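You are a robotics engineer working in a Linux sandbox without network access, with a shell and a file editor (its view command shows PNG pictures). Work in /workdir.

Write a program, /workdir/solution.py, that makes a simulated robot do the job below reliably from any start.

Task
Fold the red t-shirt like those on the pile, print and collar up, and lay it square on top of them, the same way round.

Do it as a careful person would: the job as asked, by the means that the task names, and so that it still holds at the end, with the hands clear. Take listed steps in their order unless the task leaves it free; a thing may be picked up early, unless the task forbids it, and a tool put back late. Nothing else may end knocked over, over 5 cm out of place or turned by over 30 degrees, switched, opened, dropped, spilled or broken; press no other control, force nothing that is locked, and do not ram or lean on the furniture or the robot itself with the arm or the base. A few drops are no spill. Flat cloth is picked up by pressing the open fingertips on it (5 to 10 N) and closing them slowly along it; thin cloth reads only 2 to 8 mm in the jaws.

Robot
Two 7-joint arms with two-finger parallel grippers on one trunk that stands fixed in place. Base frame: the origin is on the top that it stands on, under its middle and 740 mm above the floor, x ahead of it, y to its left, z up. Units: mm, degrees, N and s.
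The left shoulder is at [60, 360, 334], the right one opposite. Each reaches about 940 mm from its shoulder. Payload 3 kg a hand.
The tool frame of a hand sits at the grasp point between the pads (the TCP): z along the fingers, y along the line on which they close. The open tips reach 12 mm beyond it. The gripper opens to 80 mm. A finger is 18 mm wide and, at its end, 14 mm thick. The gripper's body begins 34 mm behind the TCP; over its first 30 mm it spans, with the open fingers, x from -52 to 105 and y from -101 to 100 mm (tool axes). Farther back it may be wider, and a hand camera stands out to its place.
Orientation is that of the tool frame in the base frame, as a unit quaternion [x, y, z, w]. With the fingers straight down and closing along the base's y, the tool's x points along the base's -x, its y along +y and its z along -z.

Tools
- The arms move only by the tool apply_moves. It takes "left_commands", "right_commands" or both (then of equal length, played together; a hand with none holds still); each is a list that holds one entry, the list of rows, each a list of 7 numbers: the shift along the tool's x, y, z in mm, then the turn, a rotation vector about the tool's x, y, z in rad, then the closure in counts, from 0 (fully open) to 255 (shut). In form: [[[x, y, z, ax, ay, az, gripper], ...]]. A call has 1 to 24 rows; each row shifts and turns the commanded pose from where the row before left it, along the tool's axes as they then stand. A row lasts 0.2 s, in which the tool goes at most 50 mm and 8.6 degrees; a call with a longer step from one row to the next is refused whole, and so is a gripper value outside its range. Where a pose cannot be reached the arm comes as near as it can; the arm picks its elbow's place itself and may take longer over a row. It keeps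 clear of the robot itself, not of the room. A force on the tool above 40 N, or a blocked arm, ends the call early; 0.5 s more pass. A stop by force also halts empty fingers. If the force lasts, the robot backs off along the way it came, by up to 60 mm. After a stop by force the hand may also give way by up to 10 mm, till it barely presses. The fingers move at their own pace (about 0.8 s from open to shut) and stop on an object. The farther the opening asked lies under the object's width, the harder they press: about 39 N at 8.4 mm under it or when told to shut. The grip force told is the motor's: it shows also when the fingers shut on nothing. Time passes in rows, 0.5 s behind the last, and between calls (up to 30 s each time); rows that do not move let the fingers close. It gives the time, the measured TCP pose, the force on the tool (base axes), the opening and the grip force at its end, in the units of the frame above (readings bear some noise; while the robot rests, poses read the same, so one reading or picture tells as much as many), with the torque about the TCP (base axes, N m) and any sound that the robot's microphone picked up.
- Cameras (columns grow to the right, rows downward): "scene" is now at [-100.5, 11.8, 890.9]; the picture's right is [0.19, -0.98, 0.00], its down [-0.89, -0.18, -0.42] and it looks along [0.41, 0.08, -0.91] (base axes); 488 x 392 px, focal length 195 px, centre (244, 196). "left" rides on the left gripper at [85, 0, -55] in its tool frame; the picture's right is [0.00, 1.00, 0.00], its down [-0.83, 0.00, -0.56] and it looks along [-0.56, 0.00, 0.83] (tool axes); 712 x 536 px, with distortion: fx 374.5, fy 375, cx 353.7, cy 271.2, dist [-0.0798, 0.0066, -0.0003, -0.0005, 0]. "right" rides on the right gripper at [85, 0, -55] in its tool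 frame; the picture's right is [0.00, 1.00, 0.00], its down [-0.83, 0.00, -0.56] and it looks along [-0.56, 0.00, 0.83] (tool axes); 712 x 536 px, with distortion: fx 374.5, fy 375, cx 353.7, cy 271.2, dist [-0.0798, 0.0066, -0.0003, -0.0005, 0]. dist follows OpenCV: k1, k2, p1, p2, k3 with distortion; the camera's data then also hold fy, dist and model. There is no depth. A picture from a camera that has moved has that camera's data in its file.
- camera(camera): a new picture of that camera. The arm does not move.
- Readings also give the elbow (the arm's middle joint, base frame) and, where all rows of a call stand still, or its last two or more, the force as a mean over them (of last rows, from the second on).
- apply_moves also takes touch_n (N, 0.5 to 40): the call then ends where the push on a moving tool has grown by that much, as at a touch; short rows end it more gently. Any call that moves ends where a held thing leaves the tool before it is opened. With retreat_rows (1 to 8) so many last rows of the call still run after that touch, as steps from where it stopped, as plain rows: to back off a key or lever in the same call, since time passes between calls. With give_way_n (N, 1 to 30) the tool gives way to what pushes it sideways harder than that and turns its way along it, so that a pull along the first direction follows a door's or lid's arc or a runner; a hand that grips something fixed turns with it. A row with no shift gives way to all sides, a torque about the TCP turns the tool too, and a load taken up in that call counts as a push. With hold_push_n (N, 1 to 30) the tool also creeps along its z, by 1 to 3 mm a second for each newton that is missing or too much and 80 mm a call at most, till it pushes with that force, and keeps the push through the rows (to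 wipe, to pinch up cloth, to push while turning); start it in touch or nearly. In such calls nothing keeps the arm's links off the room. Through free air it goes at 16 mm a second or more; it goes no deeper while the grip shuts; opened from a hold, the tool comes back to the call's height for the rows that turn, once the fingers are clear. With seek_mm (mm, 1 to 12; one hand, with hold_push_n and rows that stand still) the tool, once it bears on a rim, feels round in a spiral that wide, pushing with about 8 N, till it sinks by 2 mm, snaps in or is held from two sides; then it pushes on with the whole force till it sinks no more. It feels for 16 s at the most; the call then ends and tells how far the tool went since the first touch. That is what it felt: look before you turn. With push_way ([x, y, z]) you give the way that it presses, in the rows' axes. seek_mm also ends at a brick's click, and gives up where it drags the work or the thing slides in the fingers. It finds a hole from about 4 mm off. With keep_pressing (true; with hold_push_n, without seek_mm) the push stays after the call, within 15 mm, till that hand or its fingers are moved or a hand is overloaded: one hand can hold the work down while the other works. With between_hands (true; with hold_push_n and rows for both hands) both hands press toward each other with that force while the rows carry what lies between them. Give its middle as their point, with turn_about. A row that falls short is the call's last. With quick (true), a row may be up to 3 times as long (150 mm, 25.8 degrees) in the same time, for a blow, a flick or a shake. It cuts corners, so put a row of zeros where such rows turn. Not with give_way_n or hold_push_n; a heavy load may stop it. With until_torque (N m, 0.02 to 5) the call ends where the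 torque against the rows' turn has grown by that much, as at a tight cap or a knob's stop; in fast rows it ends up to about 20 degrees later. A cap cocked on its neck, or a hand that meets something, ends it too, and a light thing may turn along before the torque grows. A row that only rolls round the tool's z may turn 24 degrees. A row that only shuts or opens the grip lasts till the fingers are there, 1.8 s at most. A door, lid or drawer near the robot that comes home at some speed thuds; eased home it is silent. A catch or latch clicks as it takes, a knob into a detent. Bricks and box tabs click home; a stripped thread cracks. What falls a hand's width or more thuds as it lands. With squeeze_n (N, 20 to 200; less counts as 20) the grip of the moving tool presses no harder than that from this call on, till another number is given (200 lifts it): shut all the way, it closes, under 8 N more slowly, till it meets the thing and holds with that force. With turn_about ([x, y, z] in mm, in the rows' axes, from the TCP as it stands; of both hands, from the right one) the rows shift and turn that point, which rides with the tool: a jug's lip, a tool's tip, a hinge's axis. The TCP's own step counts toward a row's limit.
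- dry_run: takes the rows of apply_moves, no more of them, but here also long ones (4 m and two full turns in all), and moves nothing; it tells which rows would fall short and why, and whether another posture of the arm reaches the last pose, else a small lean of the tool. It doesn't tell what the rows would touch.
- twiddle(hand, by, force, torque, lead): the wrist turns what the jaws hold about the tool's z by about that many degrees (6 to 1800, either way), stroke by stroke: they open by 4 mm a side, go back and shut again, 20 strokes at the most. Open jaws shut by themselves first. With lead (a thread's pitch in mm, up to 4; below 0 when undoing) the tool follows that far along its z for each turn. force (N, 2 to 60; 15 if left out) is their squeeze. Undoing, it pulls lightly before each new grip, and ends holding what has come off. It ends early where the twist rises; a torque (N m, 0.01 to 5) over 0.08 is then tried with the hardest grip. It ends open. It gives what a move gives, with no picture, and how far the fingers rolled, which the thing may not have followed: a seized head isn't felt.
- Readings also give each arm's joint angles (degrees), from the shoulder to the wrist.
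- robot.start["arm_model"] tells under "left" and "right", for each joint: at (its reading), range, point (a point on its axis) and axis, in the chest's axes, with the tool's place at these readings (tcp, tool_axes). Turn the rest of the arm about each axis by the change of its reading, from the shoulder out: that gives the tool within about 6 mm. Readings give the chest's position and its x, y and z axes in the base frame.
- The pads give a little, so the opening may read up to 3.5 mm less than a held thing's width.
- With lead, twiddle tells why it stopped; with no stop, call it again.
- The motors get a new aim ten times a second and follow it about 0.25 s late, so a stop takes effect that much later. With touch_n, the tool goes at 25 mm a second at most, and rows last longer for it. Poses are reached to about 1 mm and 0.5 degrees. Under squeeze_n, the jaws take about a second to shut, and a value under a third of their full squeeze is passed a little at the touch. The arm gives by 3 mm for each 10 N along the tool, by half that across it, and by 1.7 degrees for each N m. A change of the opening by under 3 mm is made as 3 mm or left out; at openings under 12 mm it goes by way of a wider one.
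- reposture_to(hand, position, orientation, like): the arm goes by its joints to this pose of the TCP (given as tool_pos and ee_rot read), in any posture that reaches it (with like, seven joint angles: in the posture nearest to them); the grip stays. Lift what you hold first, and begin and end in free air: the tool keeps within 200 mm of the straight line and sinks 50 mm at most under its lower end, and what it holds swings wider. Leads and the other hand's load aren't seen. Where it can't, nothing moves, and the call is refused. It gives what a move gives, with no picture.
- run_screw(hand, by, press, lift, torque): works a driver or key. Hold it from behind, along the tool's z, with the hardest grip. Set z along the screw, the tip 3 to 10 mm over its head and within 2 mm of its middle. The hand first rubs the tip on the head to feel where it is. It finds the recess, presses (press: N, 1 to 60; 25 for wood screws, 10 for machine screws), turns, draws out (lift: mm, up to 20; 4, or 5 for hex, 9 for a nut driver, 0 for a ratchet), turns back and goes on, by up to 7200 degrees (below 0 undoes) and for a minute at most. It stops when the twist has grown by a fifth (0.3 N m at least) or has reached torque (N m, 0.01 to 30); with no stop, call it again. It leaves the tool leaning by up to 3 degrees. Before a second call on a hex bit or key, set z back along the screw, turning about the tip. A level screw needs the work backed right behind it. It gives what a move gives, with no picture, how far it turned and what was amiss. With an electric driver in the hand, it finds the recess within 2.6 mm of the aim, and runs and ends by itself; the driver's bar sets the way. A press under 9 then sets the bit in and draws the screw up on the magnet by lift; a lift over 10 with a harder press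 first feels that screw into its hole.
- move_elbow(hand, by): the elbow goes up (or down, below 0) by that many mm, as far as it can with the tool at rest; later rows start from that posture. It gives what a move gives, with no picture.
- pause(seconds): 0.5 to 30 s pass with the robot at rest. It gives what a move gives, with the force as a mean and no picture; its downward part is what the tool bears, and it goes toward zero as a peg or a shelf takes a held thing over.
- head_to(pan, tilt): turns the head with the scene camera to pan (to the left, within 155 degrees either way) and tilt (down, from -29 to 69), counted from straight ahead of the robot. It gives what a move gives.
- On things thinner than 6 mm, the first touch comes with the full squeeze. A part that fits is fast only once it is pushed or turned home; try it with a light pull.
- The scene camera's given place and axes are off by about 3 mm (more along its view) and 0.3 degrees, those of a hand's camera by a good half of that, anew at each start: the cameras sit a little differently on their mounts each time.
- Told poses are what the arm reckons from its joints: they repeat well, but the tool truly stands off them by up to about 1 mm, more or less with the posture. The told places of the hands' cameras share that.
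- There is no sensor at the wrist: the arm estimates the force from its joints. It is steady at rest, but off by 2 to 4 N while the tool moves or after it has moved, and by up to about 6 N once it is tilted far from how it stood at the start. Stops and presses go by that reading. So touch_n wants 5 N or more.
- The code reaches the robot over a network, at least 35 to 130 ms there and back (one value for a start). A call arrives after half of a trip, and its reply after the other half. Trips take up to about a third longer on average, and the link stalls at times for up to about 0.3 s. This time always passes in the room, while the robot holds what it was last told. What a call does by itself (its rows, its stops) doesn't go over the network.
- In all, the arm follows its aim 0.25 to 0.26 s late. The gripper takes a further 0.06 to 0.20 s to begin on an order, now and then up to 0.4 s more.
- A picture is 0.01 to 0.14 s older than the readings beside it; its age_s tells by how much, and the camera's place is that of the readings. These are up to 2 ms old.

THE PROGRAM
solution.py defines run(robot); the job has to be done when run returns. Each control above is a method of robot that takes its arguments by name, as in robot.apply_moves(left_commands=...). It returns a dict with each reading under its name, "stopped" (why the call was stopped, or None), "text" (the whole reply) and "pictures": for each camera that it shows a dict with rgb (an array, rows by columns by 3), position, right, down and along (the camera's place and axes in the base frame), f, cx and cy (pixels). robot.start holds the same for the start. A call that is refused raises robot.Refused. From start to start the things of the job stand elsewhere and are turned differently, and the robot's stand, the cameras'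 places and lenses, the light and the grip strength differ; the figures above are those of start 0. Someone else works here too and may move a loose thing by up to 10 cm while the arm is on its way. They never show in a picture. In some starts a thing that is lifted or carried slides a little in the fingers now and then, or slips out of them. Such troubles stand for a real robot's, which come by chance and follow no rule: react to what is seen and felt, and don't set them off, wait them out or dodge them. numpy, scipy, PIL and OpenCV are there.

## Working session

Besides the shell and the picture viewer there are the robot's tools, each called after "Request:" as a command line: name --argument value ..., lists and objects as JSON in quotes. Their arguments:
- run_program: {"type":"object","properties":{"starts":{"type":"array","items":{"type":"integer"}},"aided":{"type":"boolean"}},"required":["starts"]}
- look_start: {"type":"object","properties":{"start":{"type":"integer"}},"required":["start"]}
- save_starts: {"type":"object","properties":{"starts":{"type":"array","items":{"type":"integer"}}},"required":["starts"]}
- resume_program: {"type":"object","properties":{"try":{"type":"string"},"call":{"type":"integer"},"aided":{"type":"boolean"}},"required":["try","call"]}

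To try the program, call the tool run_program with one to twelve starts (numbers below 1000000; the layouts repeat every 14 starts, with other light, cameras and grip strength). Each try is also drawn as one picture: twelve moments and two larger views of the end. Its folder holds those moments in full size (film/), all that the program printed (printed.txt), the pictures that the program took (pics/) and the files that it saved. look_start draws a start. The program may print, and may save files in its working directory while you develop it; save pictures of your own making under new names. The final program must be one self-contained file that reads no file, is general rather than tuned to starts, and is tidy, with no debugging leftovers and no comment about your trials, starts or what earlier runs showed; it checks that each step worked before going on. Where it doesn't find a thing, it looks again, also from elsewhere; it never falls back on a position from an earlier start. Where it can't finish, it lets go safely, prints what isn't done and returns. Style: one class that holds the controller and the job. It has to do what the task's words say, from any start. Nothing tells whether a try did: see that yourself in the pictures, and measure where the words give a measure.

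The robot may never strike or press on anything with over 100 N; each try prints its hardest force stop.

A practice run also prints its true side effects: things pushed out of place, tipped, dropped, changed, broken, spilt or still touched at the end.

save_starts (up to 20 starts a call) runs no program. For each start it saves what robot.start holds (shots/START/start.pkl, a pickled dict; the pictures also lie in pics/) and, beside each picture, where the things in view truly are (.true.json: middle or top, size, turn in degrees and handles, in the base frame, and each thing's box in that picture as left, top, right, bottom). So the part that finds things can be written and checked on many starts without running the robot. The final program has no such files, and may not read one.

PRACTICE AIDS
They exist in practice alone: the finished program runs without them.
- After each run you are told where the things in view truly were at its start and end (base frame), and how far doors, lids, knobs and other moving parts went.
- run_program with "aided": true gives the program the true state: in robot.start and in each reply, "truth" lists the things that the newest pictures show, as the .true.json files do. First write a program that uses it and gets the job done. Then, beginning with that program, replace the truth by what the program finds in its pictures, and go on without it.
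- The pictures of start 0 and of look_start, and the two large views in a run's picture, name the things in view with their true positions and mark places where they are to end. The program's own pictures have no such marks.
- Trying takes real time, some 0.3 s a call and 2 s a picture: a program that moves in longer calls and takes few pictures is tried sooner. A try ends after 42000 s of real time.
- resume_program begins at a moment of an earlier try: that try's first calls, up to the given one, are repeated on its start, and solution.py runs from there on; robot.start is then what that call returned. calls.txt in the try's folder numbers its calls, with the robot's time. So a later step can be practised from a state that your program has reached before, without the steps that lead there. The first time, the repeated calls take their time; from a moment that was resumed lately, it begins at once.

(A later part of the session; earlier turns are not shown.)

View /tmp/e.png

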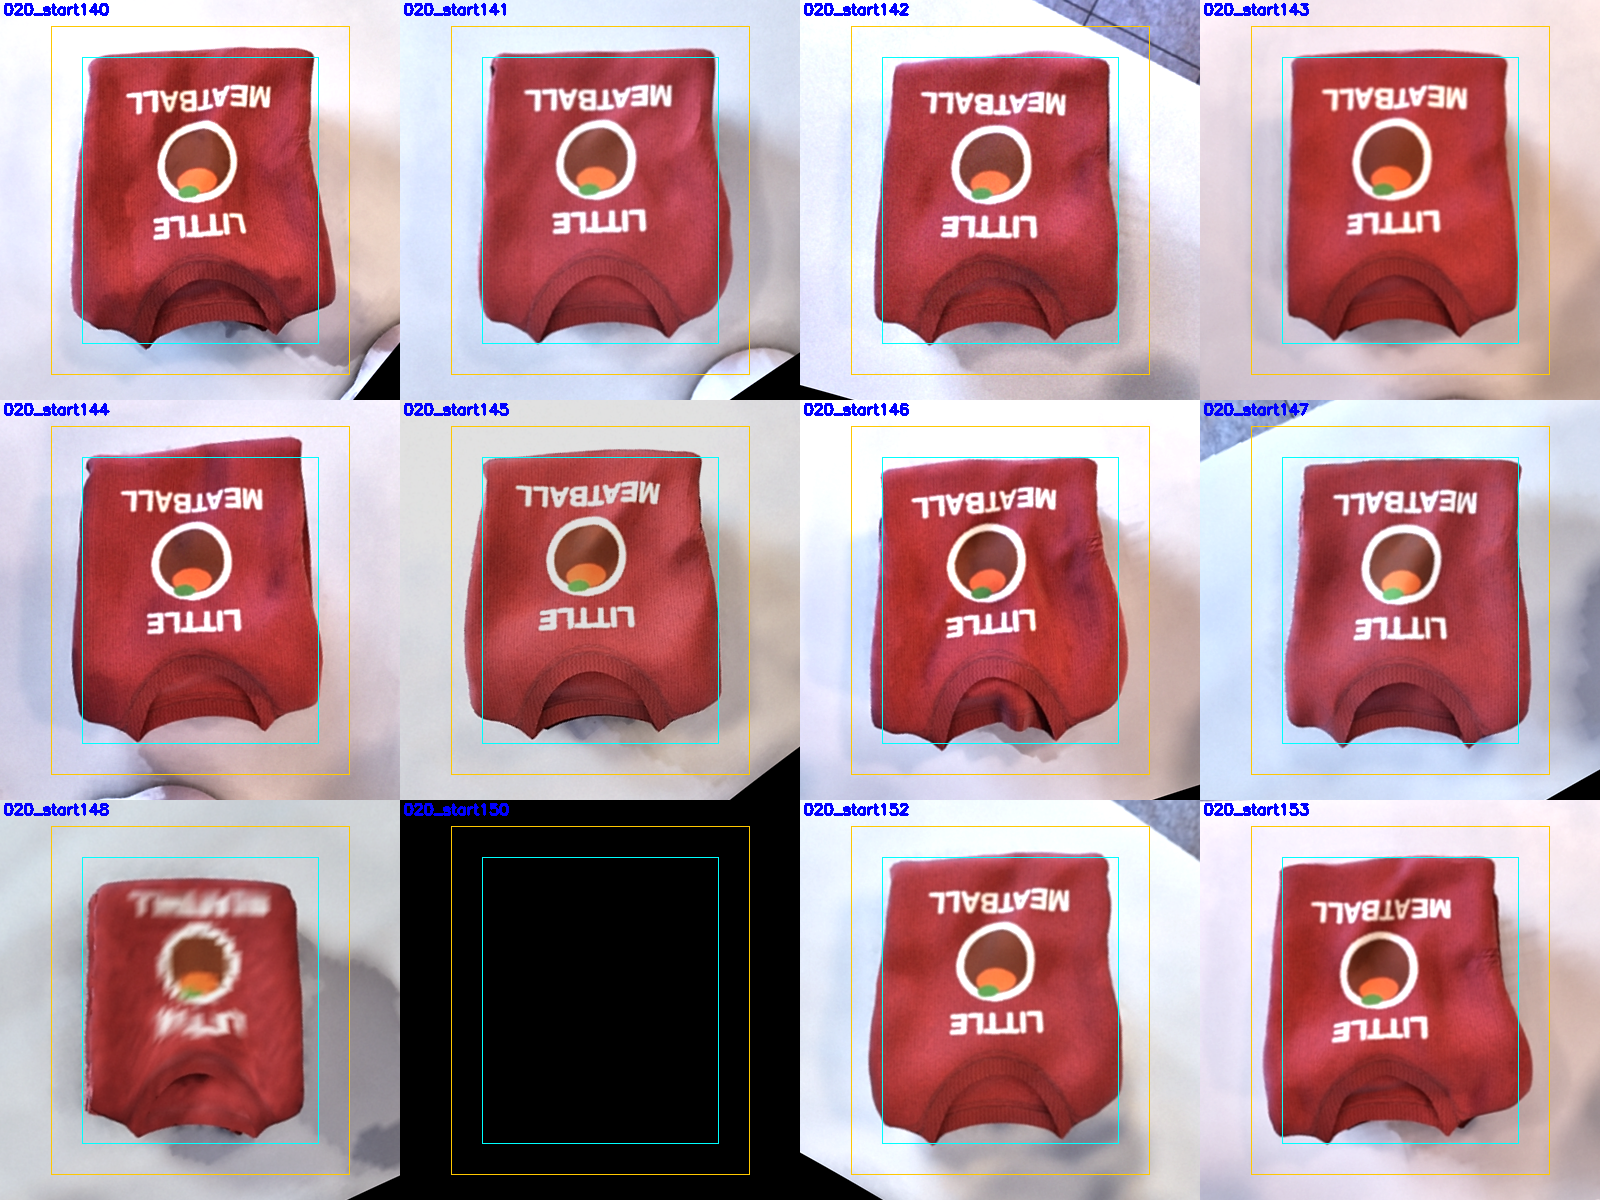

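```bash
cd /workdir && cat dev/main.py
```

```text
"""Folds a red t-shirt like those on a pile and lays it square on top of them.

The shirt stays print up throughout. Both hands pinch it on a fold line, lift it till the
part beyond the line hangs free and lower it on a slant, so that this part lands underneath.
That is done for the right side, for the left side and, onto the pile, for the lower half.

A frame is (x, y, yaw in degrees) on the table; its first axis runs from collar to hem and its
second to the left of that. A pose is (position, rotation) of a hand. Lengths are in mm.
"""
import cv2
import numpy as np
from scipy import ndimage
from scipy.optimize import least_squares
from scipy.spatial import cKDTree
from scipy.spatial.transform import Rotation

# The robot
HANDS = ("left", "right")
SIDE = {"left": 1, "right": -1}
SHOULDER = {hand: np.array([60.0, 360.0 * SIDE[hand], 334.0]) for hand in HANDS}
CAMERA = np.array([85.0, 0.0, -55.0])   # place of a hand's camera in the tool frame
GAZE = 25                               # degrees from the fingers to the middle of its free view
FINGER_LINE = 0.26                      # the fingers show below this line (in focal lengths)
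TIPS = 12                               # the fingertips reach this far beyond the TCP
HAND_LENGTH = 207                       # from the TCP to the last joint
WRIST_OFFSET = 88
ARM_REACH = 709                         # from the shoulder to the wrist
BODY = np.array([[30, 100, -34], [-30, 100, -34], [30, -100, -34], [-30, -100, -34],
                 [105, 35, -34], [105, -35, -34]])    # lowest corners of a gripper's body
UP = np.array([0.0, 0.0, 1.0])

# Where both arms can work without coming near the trunk or each other's base
NEAREST_X = 162
RIGHTMOST_Y = -170
LEAST_DRAG = 35
GRIP_ACROSS = 48        # side by side, the fingertips are this far from the middle
SPLAY = 16              # and the hands lean apart by so many degrees

# Maps of the table
CELL = 1.5
MAP_CORNER = np.array([-100.0, -600.0])
MAP = MAP_CORNER + CELL * np.moveaxis(np.indices((600, 970), dtype=np.float32), 0, -1)
RED = 0.18
P = {}


def axes(yaw):
    """The two level axes of a frame, as rows."""
    cos, sin = np.cos(np.radians(yaw)), np.sin(np.radians(yaw))
    return np.array([[cos, sin], [-sin, cos]])


def to_base(frame, points):
    return np.asarray(points) @ axes(frame[2]) + frame[:2]


def to_frame(frame, points):
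    return (np.asarray(points) - frame[:2]) @ axes(frame[2]).T


def spot(frame, along, across, height):
    return np.append(to_base(frame, [along, across]), height)


def wrap(angle):
    return (angle + 180) % 360 - 180


def fingers_down(yaw, tilt=0.0, roll=0.0):
    """At yaw 0 the camera is on the robot's side; tilt swings the fingers toward the camera."""
    return Rotation.from_euler("ZYX", [yaw, 180 + tilt, roll], degrees=True)


def about_up(yaw):
    return Rotation.from_euler("z", yaw, degrees=True)


def split_turn(hand, turn):
    """A hand's rotation as a yaw, counted within its wrist's range, and the lean that is left."""
    _, _, z, w = (turn * fingers_down(0).inv()).as_quat()
    yaw = wrap(2 * np.degrees(np.arctan2(z, w)) + 90 * SIDE[hand]) - 90 * SIDE[hand]
    return yaw, about_up(-yaw) * turn


class ShirtFolder:
    def __init__(self, robot):
        self.robot = robot
        self.state = robot.start
        self.gap = {hand: self.state[hand + "_finger_gap"] for hand in HANDS}
        self.shirt = None       # frame at the middle of the hem
        self.outline = None     # of the flat shirt, in its frame
        self.design = None      # map of the print, and its middle in the shirt's frame
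        self.design_at = None
        self.pile = None        # frame at the middle of the pile's top
        self.pile_size = None
        self.pile_top = None

    # ------------------------------------------------------------------ moving

    def pose(self, hand):
        return (np.array(self.state[hand + "_tool_pos"], float),
                Rotation.from_quat(self.state[hand + "_ee_rot"]))

    def rows(self, hand, poses, gaps):
        rows = []
        for (place, turn), (goal, goal_turn), gap in zip([self.pose(hand)] + poses, poses, gaps):
            rows.append(turn.inv().apply(goal - place).tolist()
                        + (turn.inv() * goal_turn).as_rotvec().tolist()
                        + [float(np.clip(255 * (1 - gap / 80), 0, 255))])
        return rows

    def plan(self, stops, step, least_rows=1):
        """Cuts the straight ways through the stops, each {hand: pose}, into poses a row apart."""
        way = [{hand: self.pose(hand) for hand in stops[0]}]
        for stop in stops:
            legs, count = {}, least_rows
            for hand, (goal, goal_turn) in stop.items():
                place, turn = way[-1][hand]
                (yaw, lean), (goal_yaw, goal_lean) = split_turn(hand, turn), split_turn(hand, goal_turn)
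                swing = (lean.inv() * goal_lean).as_rotvec()
                legs[hand] = place, goal - place, yaw, goal_yaw - yaw, lean, swing
                angle = np.hypot(goal_yaw - yaw, np.degrees(np.linalg.norm(swing)))
                count = int(np.ceil(max(count, np.linalg.norm(goal - place) / step, angle / 7.8)))
            for part in np.arange(1, count + 1) / count:
                way.append({hand: (place + part * shift,
                                   about_up(yaw + part * spin) * lean * Rotation.from_rotvec(part * swing))
                            for hand, (place, shift, yaw, spin, lean, swing) in legs.items()})
        return way[1:]

    def travel(self, *stops, step=48, least_rows=1, gap=None, **options):
        """Moves the hands through the stops, while their fingers go evenly to the gap."""
        way = self.plan(stops, step, least_rows)
        gaps = {hand: np.linspace(self.gap[hand], self.gap[hand] if gap is None else gap,
                                  len(way) + 1)[1:] for hand in way[0]}
        for first in range(0, len(way), 24):
            part = slice(first, first + 24)
            commands = {hand + "_commands":
                        [self.rows(hand, [poses[hand] for poses in way[part]], gaps[hand][part])]
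                        for hand in gaps}
            self.state = self.robot.apply_moves(**commands, **options)
            self.gap.update({hand: gaps[hand][part][-1] for hand in gaps})
            self.trace(way[part])
            if self.state["stopped"]:
                raise RuntimeError(f"a move was stopped ({self.state['stopped']})")

    def trace(self, part):
        pass

    def shifted(self, shift, hands=HANDS):
        return {hand: (self.pose(hand)[0] + shift, self.pose(hand)[1]) for hand in hands}

    def press_on(self, poses, gap):
        """Comes down gently to the poses, which are on the cloth, and presses the fingertips on it."""
        def above(height):
            return {hand: (place + height * UP, turn) for hand, (place, turn) in poses.items()}

        self.travel(above(55), gap=gap)
        self.travel(*map(above, (35, 20, 10, 5, 3, 2, 1, 0)))
        self.travel(self.shifted(0.0, poses), least_rows=2, hold_push_n=7)

    def pinch(self, poses, gap, shift=0.0):
        self.press_on(poses, gap)
        self.travel(self.shifted(shift), least_rows=5, gap=0, hold_push_n=7)
        self.check_hold()

    def check_hold(self):
        for hand in HANDS:
            if self.state[hand + "_finger_gap"] < 1.0:
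                raise RuntimeError(f"the {hand} hand holds no cloth")

    def let_go(self, gap=32):
        self.travel(self.shifted(0.0), gap=gap)

    @staticmethod
    def side_by_side(hand, frame, along, height, roll, tilt=SPLAY, twist=0.0, across=None):
        """Pose with the fingertips at this place, closing along the frame, the camera outward.

        Roll points the fingers toward the collar, and tilt leans the hand away from the other.
        """
        turn = (Rotation.from_euler("ZY", [frame[2] + twist, roll], degrees=True)
                * fingers_down(-90 * SIDE[hand], -tilt))
        return spot(frame, along, SIDE[hand] * (across or P['across']), height) - turn.apply(TIPS * UP), turn

    @staticmethod
    def excess(hand, place, turn):
        """By how much a pose overstretches the arm and comes too near the left shoulder."""
        fingers = turn.apply(UP)
        flange = place - HAND_LENGTH * fingers
        inward = np.cross(fingers, np.cross(SHOULDER[hand] - flange, fingers))
        wrist = flange + WRIST_OFFSET * inward / np.linalg.norm(inward)
        parts = np.vstack([place + turn.apply([[0, 100, -50], [0, -100, -50], [105, 0, -60]]), wrist])
        room = np.linalg.norm((parts - SHOULDER["left"])[:, :2], axis=1)
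        return np.maximum(0, np.append(np.linalg.norm(wrist - SHOULDER[hand]) - ARM_REACH,
                                       np.array([110, 110, 100, 180]) - room))

    def within_reach(self, hand, frame, along, height, roll):
        """Like side_by_side, but leaning the hand as the arm's reach and the pile under it demand."""
        def pose_for(change):
            return self.side_by_side(hand, frame, along + P['comp'] * change[1], *(change + [height, roll, P['tilt'], 0]))

        def cost(change):
            place, turn = pose_for(change)
            body = place + turn.apply(BODY)
            floor = np.where(to_frame(frame, body[:, :2])[:, 0] < along - 50, self.pile_top + 35, 12)
            return np.concatenate([change / [8, 25, 10, 15], self.excess(hand, place, turn) / 2,
                                   np.maximum(0, floor - body[:, 2]) / 2])

        return pose_for(least_squares(cost, np.ones(4), bounds=([0, -90, 0, -30], [20, 20, 25, 10])).x)

    # ------------------------------------------------------------------ seeing

    def picture(self, camera):
        return dict(self.robot.camera(camera=camera)["pictures"][camera], camera=camera)

    @staticmethod
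    def redness(picture, points, height):
        """How red the picture is at these places of a level plane; NaN where it doesn't show them."""
        red, green, blue = np.moveaxis(np.asarray(picture["rgb"], np.float32), -1, 0)
        score = (red - green - 1.5 * np.maximum(green - blue, 0)) / (red + green + 20)
        camera_axes = np.array([picture["right"], picture["down"], picture["along"]]).T
        seen = points @ camera_axes[:2] + (height * UP - picture["position"]) @ camera_axes
        depth = np.maximum(seen[..., 2], 1.0)
        x, y = np.clip(seen[..., 0] / depth, -3, 3), np.clip(seen[..., 1] / depth, -3, 3)
        if picture.get("dist") is not None:
            k1, k2, p1, p2, k3 = picture["dist"]
            r2 = x * x + y * y
            gain = 1 + r2 * (k1 + r2 * (k2 + r2 * k3))
            x, y = (x * gain + 2 * p1 * x * y + p2 * (r2 + 2 * x * x),
                    y * gain + p1 * (r2 + 2 * y * y) + 2 * p2 * x * y)
        column = picture["cx"] + picture["f"] * x
        row = picture["cy"] + picture.get("fy", picture["f"]) * y
        values = cv2.remap(score, column.astype(np.float32), row.astype(np.float32),
                           cv2.INTER_LINEAR, borderValue=np.nan)
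        if picture["camera"] in HANDS:
            values[y > FINGER_LINE] = np.nan
        return values

    @staticmethod
    def patches(redness):
        """The red patches on a map of the table, the largest first."""
        red = redness > RED
        solid = ndimage.binary_fill_holes(ndimage.binary_closing(red, iterations=2))
        labels, count = ndimage.label(ndimage.binary_opening(solid, iterations=3))
        areas = np.bincount(labels.ravel()) * CELL ** 2
        unseen = ndimage.binary_dilation(np.isnan(redness), iterations=2)
        found = []
        for label in range(1, count + 1):
            if areas[label] > 3000:
                mask = labels == label
                found.append({"area": areas[label],
                              "centre": MAP[mask].mean(0),
                              "outline": MAP[mask & ~ndimage.binary_erosion(mask)],
                              "print": MAP[ndimage.binary_erosion(mask, iterations=2) & ~red],
                              "whole": not (mask & unseen).any()})
        return sorted(found, key=lambda patch: -patch["area"])

    def patch_near(self, redness, place):
        found = [patch for patch in self.patches(redness)
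                 if np.linalg.norm(patch["centre"] - place) < 220]
        return min(found, key=lambda patch: np.linalg.norm(patch["centre"] - place), default=None)

    @staticmethod
    def view_pose(target, yaw, slant, distance):
        """Pose of a hand whose camera has the target in the middle of its free view."""
        turn = fingers_down(yaw, GAZE - slant)
        gaze = np.array([-np.sin(np.radians(GAZE)), 0, np.cos(np.radians(GAZE))])
        return target - turn.apply(distance * gaze + CAMERA), turn

    def find_things(self):
        """Finds roughly where the shirt and the pile are, with the head's camera."""
        for head in (None, (15, 65), (45, 60), (-20, 60)):
            if head:
                self.state = self.robot.head_to(pan=head[0], tilt=head[1])
            picture = self.picture("scene")
            found = self.patches(self.redness(picture, MAP, 0))
            if len(found) >= 2:
                self.shirt = np.append(found[0]["centre"] + [230, 0], 0)
                eye = picture["position"]
                self.pile_top = 60
                self.pile = np.append(found[1]["centre"]
                                      + (eye[:2] - found[1]["centre"]) * self.pile_top / eye[2], 0)
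                return
        raise RuntimeError("the shirt and the pile were not both found")

    def over_shirt(self, y):
        return self.view_pose(np.array([375, y, 0]), 180, GAZE, 560)

    def over_pile(self, aside, distance=380):
        x, y = self.pile[:2] - SHOULDER["left"][:2]
        frame = np.append(self.pile[:2], np.degrees(np.arctan2(y, x)))
        return self.view_pose(spot(frame, 0, aside, self.pile_top), frame[2], 0, distance)

    def see_shirt(self, height, left=None):
        """Looks at the shirt on the table from beyond its hem, till all of it is in the picture."""
        middle = to_base(self.shirt, [-230, 0])
        for _ in range(4):
            aside = (np.array([430, max(middle[1] + 300, 200), 260]), fingers_down(-180))
            self.travel({"left": left or aside, "right": self.over_shirt(middle[1])})
            picture = self.picture("right")
            patch = self.patch_near(self.redness(picture, MAP, height), middle)
            if patch and patch["whole"]:
                return picture, patch
            if patch:
                middle = patch["centre"]
        raise RuntimeError("the shirt could not be seen whole")

    def measure_shirt(self, left=None):
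        """Takes the flat shirt's frame from its symmetry, and notes its outline and its print."""
        picture, patch = self.see_shirt(3, left)
        outline, tree = patch["outline"], cKDTree(patch["outline"])

        def frame_of(guess):
            return np.append(patch["centre"] + guess[1] * axes(guess[0])[1], guess[0])

        def asymmetry(guess):
            frame = frame_of(guess)
            return tree.query(to_base(frame, to_frame(frame, outline[::3]) * [1, -1]))[0]

        yaw = min(range(-90, 90, 3), key=lambda yaw: asymmetry([yaw, 0]).mean())
        frame = frame_of(least_squares(asymmetry, [yaw + 0.5, 0.5], loss="cauchy", f_scale=3).x)
        along, across = to_frame(frame, outline).T
        if along[np.abs(across).argmax()] > 0 or abs(frame[2]) > 60:
            raise RuntimeError("the shirt doesn't lie with its collar toward the robot")
        hem = np.median(along[(along > 0) & (np.abs(across) < 120)])
        self.shirt = np.append(to_base(frame, [hem, 0]), frame[2])
        self.outline = to_frame(self.shirt, outline)
        if len(patch["print"]) < 100:
            raise RuntimeError("the shirt doesn't lie print up")
        low, high = np.percentile(to_frame(self.shirt, patch["print"]), [1, 99], axis=0)
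        self.design_at = (low + high) / 2
        cells = self.design_at + self.lattice(high - low + 6)
        self.design = np.clip(self.redness(picture, to_base(self.shirt, cells), 3), 0, 2 * RED)

    @staticmethod
    def lattice(size):
        shape = np.round(np.asarray(size) / CELL).astype(int)
        return CELL * (np.moveaxis(np.indices(shape), 0, -1) - (shape - 1) / 2)

    def find_print(self, picture, near, height, yaws):
        """The frame at the middle of the print that lies near a place, and how well it matches."""
        cells = self.lattice(CELL * np.array(self.design.shape) + 200)
        margin = (np.array(cells.shape[:2]) - self.design.shape) / 2

        def match(yaw):
            frame = np.append(near, yaw)
            seen = np.nan_to_num(self.redness(picture, to_base(frame, cells), height))
            scores = cv2.matchTemplate(ndimage.gaussian_laplace(np.clip(seen, 0, 2 * RED), 2),
                                       ndimage.gaussian_laplace(self.design, 2),
                                       cv2.TM_CCOEFF_NORMED)
            best = np.unravel_index(scores.argmax(), scores.shape)
            return scores[best], np.append(to_base(frame, CELL * (best - margin)), wrap(yaw))

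        yaw = max(yaws, key=lambda yaw: match(yaw)[0])
        return max(map(match, yaw + np.arange(-3, 3.1, 0.5)), key=lambda found: found[0])

    def measure_pile(self):
        """Looks down on the pile from two sides for its height, size, place and way round."""
        for attempt in range(4):
            pictures = []
            for aside in (-70, 70):
                self.travel({"left": self.over_pile(aside)})
                picture = self.picture("left")
                patch = self.patch_near(self.redness(picture, MAP, self.pile_top), self.pile[:2])
                if patch is None:
                    raise RuntimeError("the pile was not found")
                self.pile[:2] = patch["centre"]
                if not patch["whole"]:
                    break
                pictures.append(picture)
            else:
                break
        else:
            raise RuntimeError("the pile could not be seen whole")
        middle = self.pile[:2] + self.lattice([110, 110])
        self.pile_top = max(range(5, 160), key=lambda height: np.corrcoef(
            [np.nan_to_num(self.redness(picture, middle, height)).ravel() for picture in pictures])[0, 1])
        rim = np.minimum(*[self.redness(picture, MAP, self.pile_top - 8) for picture in pictures])
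        patch = self.patch_near(rim, self.pile[:2])
        score, design = self.find_print(pictures[1], patch["centre"], self.pile_top, range(0, 360, 6))
        self.note(score=score, design=design)
        self.pile, self.pile_size = self.rectangle(patch["outline"], design[2])

    def note(self, **values):
        pass

    @staticmethod
    def rectangle(outline, about_yaw):
        """Frame and size of the smallest rectangle round an outline, turned about this way."""
        yaw = min(about_yaw + np.arange(-12, 12, 0.25),
                  key=lambda yaw: np.ptp(outline @ axes(yaw).T, axis=0).prod())
        turned = outline @ axes(yaw).T
        return np.append((turned.min(0) + turned.max(0)) / 2 @ axes(yaw), yaw), np.ptp(turned, axis=0)

    def locate_shirt(self, height, flat_part):
        """Finds the shirt's frame anew from that part of its outline which still lies flat."""
        picture, patch = self.see_shirt(height)
        score, design = self.find_print(picture, np.median(patch["print"], axis=0), 6, range(-42, 43, 6))
        guess = np.append(to_base(design, -self.design_at), design[2])
        tree, points = cKDTree(patch["outline"]), self.outline[flat_part]
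        fit = least_squares(lambda frame: tree.query(to_base(frame, points))[0], guess,
                            loss="cauchy", f_scale=3)
        self.shirt = fit.x
        self.note(score=score, guess=guess, fit=fit.x, res=np.percentile(fit.fun, [50, 90, 100]))
        return to_frame(self.shirt, patch["outline"])

    # ------------------------------------------------------------------ the job

    def fold_line(self, side):
        """The pinches of a side fold in the shirt's frame: at the shoulder and at the hem."""
        at_shoulder, at_hem = P["right" if side < 0 else "left"]
        shoulder = self.outline[np.abs(np.abs(self.outline[:, 1]) - at_shoulder) < 3, 0].min()
        return {"left": np.array([shoulder + 20, side * at_shoulder]), "right": np.array([-25, side * at_hem])}

    def straighten(self):
        """Slides the flat shirt under the fingertips to where both hands can reach its fold lines."""
        goal = np.append([NEAREST_X, RIGHTMOST_Y + P["drag"]] - self.fold_line(-1)["left"], 0)
        if np.abs(to_base(goal, self.outline) - to_base(self.shirt, self.outline)).max() < 12:
            return False

        def hands_on(frame, height):
            return {hand: (spot(frame, place, 0, height), fingers_down(frame[2] + 180))
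                    for hand, place in (("left", -310), ("right", -50))}

        self.press_on(hands_on(self.shirt, TIPS + 2), 80)
        height = np.mean([self.pose(hand)[0][2] for hand in HANDS])
        self.travel(*[hands_on(frame, height) for frame in np.linspace(self.shirt, goal, 4)[1:]],
                    step=10, hold_push_n=7)
        self.shirt = goal
        self.travel(self.shifted(70 * UP), step=25)
        return True

    def fold_side(self, side):
        line = self.fold_line(side)
        sleeve = np.abs(self.outline[:, 1]).max() - abs(line["left"][1])

        def hands_at(frame, inward, height, shoulder_roll=0, hem_roll=0):
            return {hand: (spot(frame, *(line[hand] - [0, side * inward]), height),
                           fingers_down(frame[2] + 180, 0, -side * roll))
                    for hand, roll in zip(HANDS, (shoulder_roll, hem_roll))}

        goal = np.append([NEAREST_X, RIGHTMOST_Y] - line["left"], 0) if side < 0 else self.shirt
        self.pinch(hands_at(self.shirt, 0, TIPS + 2), 40, np.append(-side * 18 * axes(self.shirt[2])[1], 0))
        top = sleeve + (13 if side < 0 else P["top"])
        self.travel(hands_at(self.shirt, 75, 90), hands_at(goal, top + (0 if side < 0 else P["back"]), top), step=20)
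        self.check_hold()
        self.travel(hands_at(goal, 88, 90, 8, P["roll"]), hands_at(goal, 28, 42, 10, P["roll"]),
                    hands_at(goal, 0 if side < 0 else -P["end"], 24, 10, 18), step=20)
        self.check_hold()
        self.let_go()
        self.travel(hands_at(goal, 0, 80), step=30)
        self.shirt = goal

    def measure_strip(self, left=None):
        picture, patch = self.see_shirt(8, left)
        frame, size = self.rectangle(patch["outline"], self.shirt[2])
        along, across = to_frame(frame, patch["outline"]).T
        body = np.abs(along) < size[0] / 2 - 45
        edges = [np.polyfit(along[body & (side * across > 0)], across[body & (side * across > 0)], 1)
                 for side in (1, -1)]
        slope, offset = np.mean(edges, axis=0)
        hem = np.median(along[(along > 0) & (np.abs(across) < 60)])
        self.shirt = np.append(to_base(frame, [hem, offset + slope * hem]), frame[2] + np.degrees(slope))
        score, design = self.find_print(picture, np.median(patch["print"], axis=0), 12, range(-42, 43, 6))
        self.note(strip=self.shirt, size=size, widths=np.polyval(edges[0] - edges[1], [-200, 0, 200]),
                  score=score, design=to_frame(self.shirt, design[:2]), yaw=design[2] - self.shirt[2])

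    def lift_by_middle(self):
        length = -self.outline[:, 0].min()
        fold = self.pile_size[0] + P['extra'] - length

        def hands_at(height, across=None, ahead=0, tilt=P['splay']):
            return {hand: self.side_by_side(hand, self.shirt, fold + ahead, height, 0, tilt, across=across) for hand in HANDS}

        self.travel(hands_at(190, 150, 60))
        self.pinch(hands_at(6.5), P['gap'])
        self.travel(hands_at(90), hands_at(250, ahead=40, tilt=P['tilt']), step=20)
        self.check_hold()

    def lay_on_pile(self):
        def hands_at(frame, along, height, roll):
            return {hand: self.within_reach(hand, frame, along, self.pile_top + height, roll) for hand in HANDS}

        end = self.pile_size[0] / 2 - 7
        first = to_base(self.pile, [end - 195, 0])
        here = np.append((self.pose("left")[0] + self.pose("right")[0])[:2] / 2, self.shirt[2])
        beside = np.array([max(first[0], 330), first[1] - 90, self.pile[2]])
        carry = [hands_at(here + part * (beside - here), 0, 245, 55 * min(1, 1.5 * part))
                 for part in np.linspace(0, 1, 7)[1:]]
        carry += [hands_at(np.append(place, self.pile[2]), 0, 240, 60) for place in np.linspace(beside[:2], first, 4)[1:]]
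        self.travel(*carry, step=28)
        self.check_hold()
        self.peek()
        self.travel(hands_at(self.pile, end - 195, 205, 60),
                    *[hands_at(self.pile, *stop) for stop in np.linspace([end - 195, 205, 60], [end - 25, 38, 45], 7)[1:]],
                    hands_at(self.pile, end, 28, 45), step=15)
        self.check_hold()
        self.peek()
        self.let_go(35)
        self.travel({hand: (self.pose(hand)[0] + 40 * UP - self.pose(hand)[1].apply(30 * UP), self.pose(hand)[1])
                     for hand in HANDS}, step=25)
        self.travel({"right": (np.array([420, 80, 260]), fingers_down(90))}, gap=80)

    def peek(self):
        pass

    def run(self):
        self.find_things()
        self.measure_shirt(self.over_pile(-70))
        self.measure_pile()
        self.note(shirt=self.shirt, pile=self.pile, size=self.pile_size, top=self.pile_top,
                  lo=self.outline.min(0), hi=self.outline.max(0), at=self.design_at)
        self.measure_shirt()
        self.note(shirt=self.shirt)
        if self.straighten():
            self.measure_shirt()
        self.fold_side(-1)
        self.locate_shirt(3, self.outline[:, 1] > 60)
        self.fold_side(1)
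        self.measure_strip()
        self.lift_by_middle()
        self.lay_on_pile()
        self.inspect()

    def inspect(self):
        self.travel(self.shifted(100 * UP, ["left"]), {"left": self.over_pile(0)}, gap=80)
        picture = self.picture("left")
        score, design = self.find_print(picture, self.pile[:2], self.pile_top + 30, self.pile[2] + np.arange(-30, 31, 6))
        self.note(score=score, design=to_frame(self.pile, design[:2]), yaw=design[2] - self.pile[2])


def run(robot):
    ShirtFolder(robot).run()
```

```bash
cd /workdir && cat dev/hooks.py dev/var.py dev/ev.py dev/ed.py; ls runs | tail -30
```

```text
import time as _time, pickle as _pickle
np.set_printoptions(precision=1, suppress=True, linewidth=250)
_t0=_time.time()
def _trace(s,part):
    l=s.state; import sys
    f=sys._getframe(2); who=f.f_code.co_name+':'+str(f.f_lineno)
    out=[]
    for h in part[-1]:
        p,R=s.pose(h); e=p-part[-1][h][0]; a=np.degrees((R.inv()*part[-1][h][1]).magnitude())
        out.append(f"{h[0]}: {p.round().astype(int).tolist()}"+(f" OFF{e.round().astype(int).tolist()},{a:.0f}" if np.linalg.norm(e)>3.5 or a>2 else '')+f" F{np.round(l[h+'_ft_force']).astype(int).tolist()} g{l[h+'_finger_gap']} j{np.round(l[h+'_joint angles']).astype(int).tolist()} ex{l[h+'_elbow'][0]:.0f} |")
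    print(f"[{l['time']:.1f} {_time.time()-_t0:.0f}s] {who}",*[o.replace(', ',',') for o in out],l['stopped'] or '')
    if l['stopped'] or 'sound' in l['text']: print(l['text'][:900])
ShirtFolder.trace=_trace
def _note(s,**v): print('  NOTE',*[f"{k}={np.round(x,2) if not isinstance(x,(str,dict,type(None))) else x}" for k,x in v.items()])
ShirtFolder.note=_note
def _picture(s,camera):
    r=s.robot.camera(camera=camera)
    t=r.get('truth') or []
    if isinstance(t,dict): t=t['things']
    seen=set()
    for x in t:
        if x['name'] in seen: continue
        seen.add(x['name'])
        if 'shirt' in x['name']: print('   truth',camera,str({k:(np.round(x[k]).astype(int).tolist() if k not in('name','lies_open') else x[k]) for k in x if k not in('box','size','tilt','foot_top_z')}).replace(', ',','))
    _pickle.dump({k:v for k,v in vars(s).items() if k not in('robot','state')},open(f"state_{s.state['time']:.0f}.pkl",'wb'))
    return dict(r['pictures'][camera],camera=camera)
ShirtFolder.picture=_picture
def _peek(s):
    for c in ('scene','left'): s.robot.camera(camera=c)
    s.picture('right')
ShirtFolder.peek=_peek

PILES=[(288,529,-14),(304,461,-13),(403,420,24),(315,447,8),(292,472,32),(324,521,-8),(371,461,-3),(376,391,-26),(337,457,-8),(364,357,9),(327,459,-29),(438,259,-3),(367,382,33),(383,417,-3)]
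P.update(right=(92,92),left=(87,85),drag=75,top=2,back=-8,roll=30,end=0,extra=15,splay=16,tilt=16,gap=48,across=48,comp=0.15)
A,B,C,D=dict(across=44,splay=18,tilt=18),dict(across=39,splay=20,tilt=20),dict(across=44,splay=18,tilt=27),dict(across=39,splay=20,tilt=28)
V={0:A,1:B,2:C,3:D,4:A,5:B,6:C,7:D,8:A,12:B,10:C,13:D}
def post(s):
    _inspect(s)
    def at(a,c,z,fr=None): 
        fr=s.pile if fr is None else fr
        R=fingers_down(fr[2],18); return {'left':(spot(fr,a,c,s.pile_top+z)-R.apply([0,0,12]),R)}
    for c in (28,-28):
        s.travel(at(88,c,70),at(88,c,45)); s.travel(at(88,c,22),step=6); s.travel(at(88,c,22),least_rows=2,hold_push_n=3); s.travel(at(88,c,70),step=25)
    _inspect(s)
    s.press_on(at(10,0,17),80)
    fr=np.append(to_base(s.pile,[-12,10]),s.pile[2]+5); z=s.pose('left')[0][2]-11.4-s.pile_top
    s.travel(at(10,0,z,fr),step=4,hold_push_n=7)
    _inspect(s)
_inspect=ShirtFolder.inspect; ShirtFolder.inspect=post
ShirtFolder.peek=lambda s: None
def run(robot):
    t=robot.start['truth']; t=t['things'] if isinstance(t,dict) else t
    c=[x for x in t if x['name'].startswith('folded')][0]['centre']
    n=int(np.argmin(np.linalg.norm(np.array(PILES)[:,:2]-c[:2],axis=1))); P.update(V.get(n,{})); print('  NOTE variant',n,V.get(n))
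    try: ShirtFolder(robot).run()
    finally: print('='*1600)
import sys,glob,re,ast; sys.path.insert(0,'dev')
from util import *
from main import to_frame,to_base,axes
PILES=[(288,529,-14),(304,461,-13),(403,420,24),(315,447,8),(292,472,32),(324,521,-8),(371,461,-3),(376,391,-26),(337,457,-8),(364,357,9),(327,459,-29),(438,259,-3),(367,382,33),(383,417,-3)]
ims=[]
import os; K=int(os.environ.get('K',1))
def S(a): return str(np.round(a).astype(int).tolist()).replace(', ',',')
for d in [d for a in sys.argv[1:] for d in sorted(glob.glob(f'runs/{a}*'),key=lambda d:int(d.split('start')[1]))]:
    n=int(d.split('start')[1]); fr=np.array(PILES[n%14],float); L=open(d+'/printed.txt').read().splitlines()
    T=[ast.literal_eval(l[l.index('{'):]) for l in L if l.startswith('   truth')]
    sh=[t for t in T if t['name']=='red t-shirt']; pl=[t for t in T if t['name']!='red t-shirt' and t['centre'][2]>45]
    if pl: fr=np.array([*pl[-1]['centre'][:2],pl[-1]['yaw']-90.])
    if sh:
        t=sh[-K]; c=np.array(t['corners'],float); c[:,:2]=to_frame(fr,c[:,:2])
        print(d[5:],'corners',S(c),'hem',S(to_frame(fr,np.array(t['own_corners'])[:2,:2])),'neck',S(to_frame(fr,t['neck'][:2])),'mid',S(to_frame(fr,t['centre'][:2])),'top',t['top_z'],t['lies_open'])
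    fs=sorted(glob.glob(d+'/pics/*left.png'))
    if not fs: continue
    p=load(fs[-K]); k=1.25; N=400
    g=(N/2-np.moveaxis(np.indices((N,N)),0,-1))/k; P=to_base(fr,g)
    uv=project(p,np.dstack([P,np.full((N,N),76.)])).astype(np.float32)
    im=cv2.remap(np.ascontiguousarray(p['rgb'][...,::-1]),uv[...,0],uv[...,1],cv2.INTER_CUBIC)
    im=np.clip(im*(190/np.percentile(im[150:250,150:250,2],60)),0,255).astype(np.uint8)
    for m,col in ((0,(255,255,0)),(25,(0,200,255))):
        cv2.rectangle(im,(round(N/2-k*(94.5+m)),round(N/2-k*(114.5+m))),(round(N/2+k*(94.5+m)),round(N/2+k*(114.5+m))),col,1)
    cv2.putText(im,d[5:],(3,14),0,.5,(255,0,0),2); ims.append(im)
cols=min(4,len(ims))
while len(ims)%cols: ims.append(ims[0]*0)
cv2.imwrite('/tmp/e.png',np.vstack([np.hstack(ims[i:i+cols]) for i in range(0,len(ims),cols)]))
class Ed:
    def __init__(s,f='dev/main.py'): s.f=f; s.s=open(f).read()
    def block(s,a,b,new):
        i=s.s.index(a); j=s.s.index(b,i+1); s.s=s.s[:i]+new+s.s[j:]
    def rep(s,a,b):
        assert s.s.count(a)==1,(s.s.count(a),a); s.s=s.s.replace(a,b)
    def save(s): open(s.f,'w').write(s.s)
014_start9
015_start1
016_start1
017_start4
017_start9
018_start0
018_start1
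018_start10
018_start12
018_start2
018_start3
018_start4
018_start5
018_start6
018_start7
018_start8
018_start9
019_start6
020_start140
020_start141
020_start142
020_start143
020_start144
020_start145
020_start146
020_start147
020_start148
020_start150
020_start152
020_start153
```

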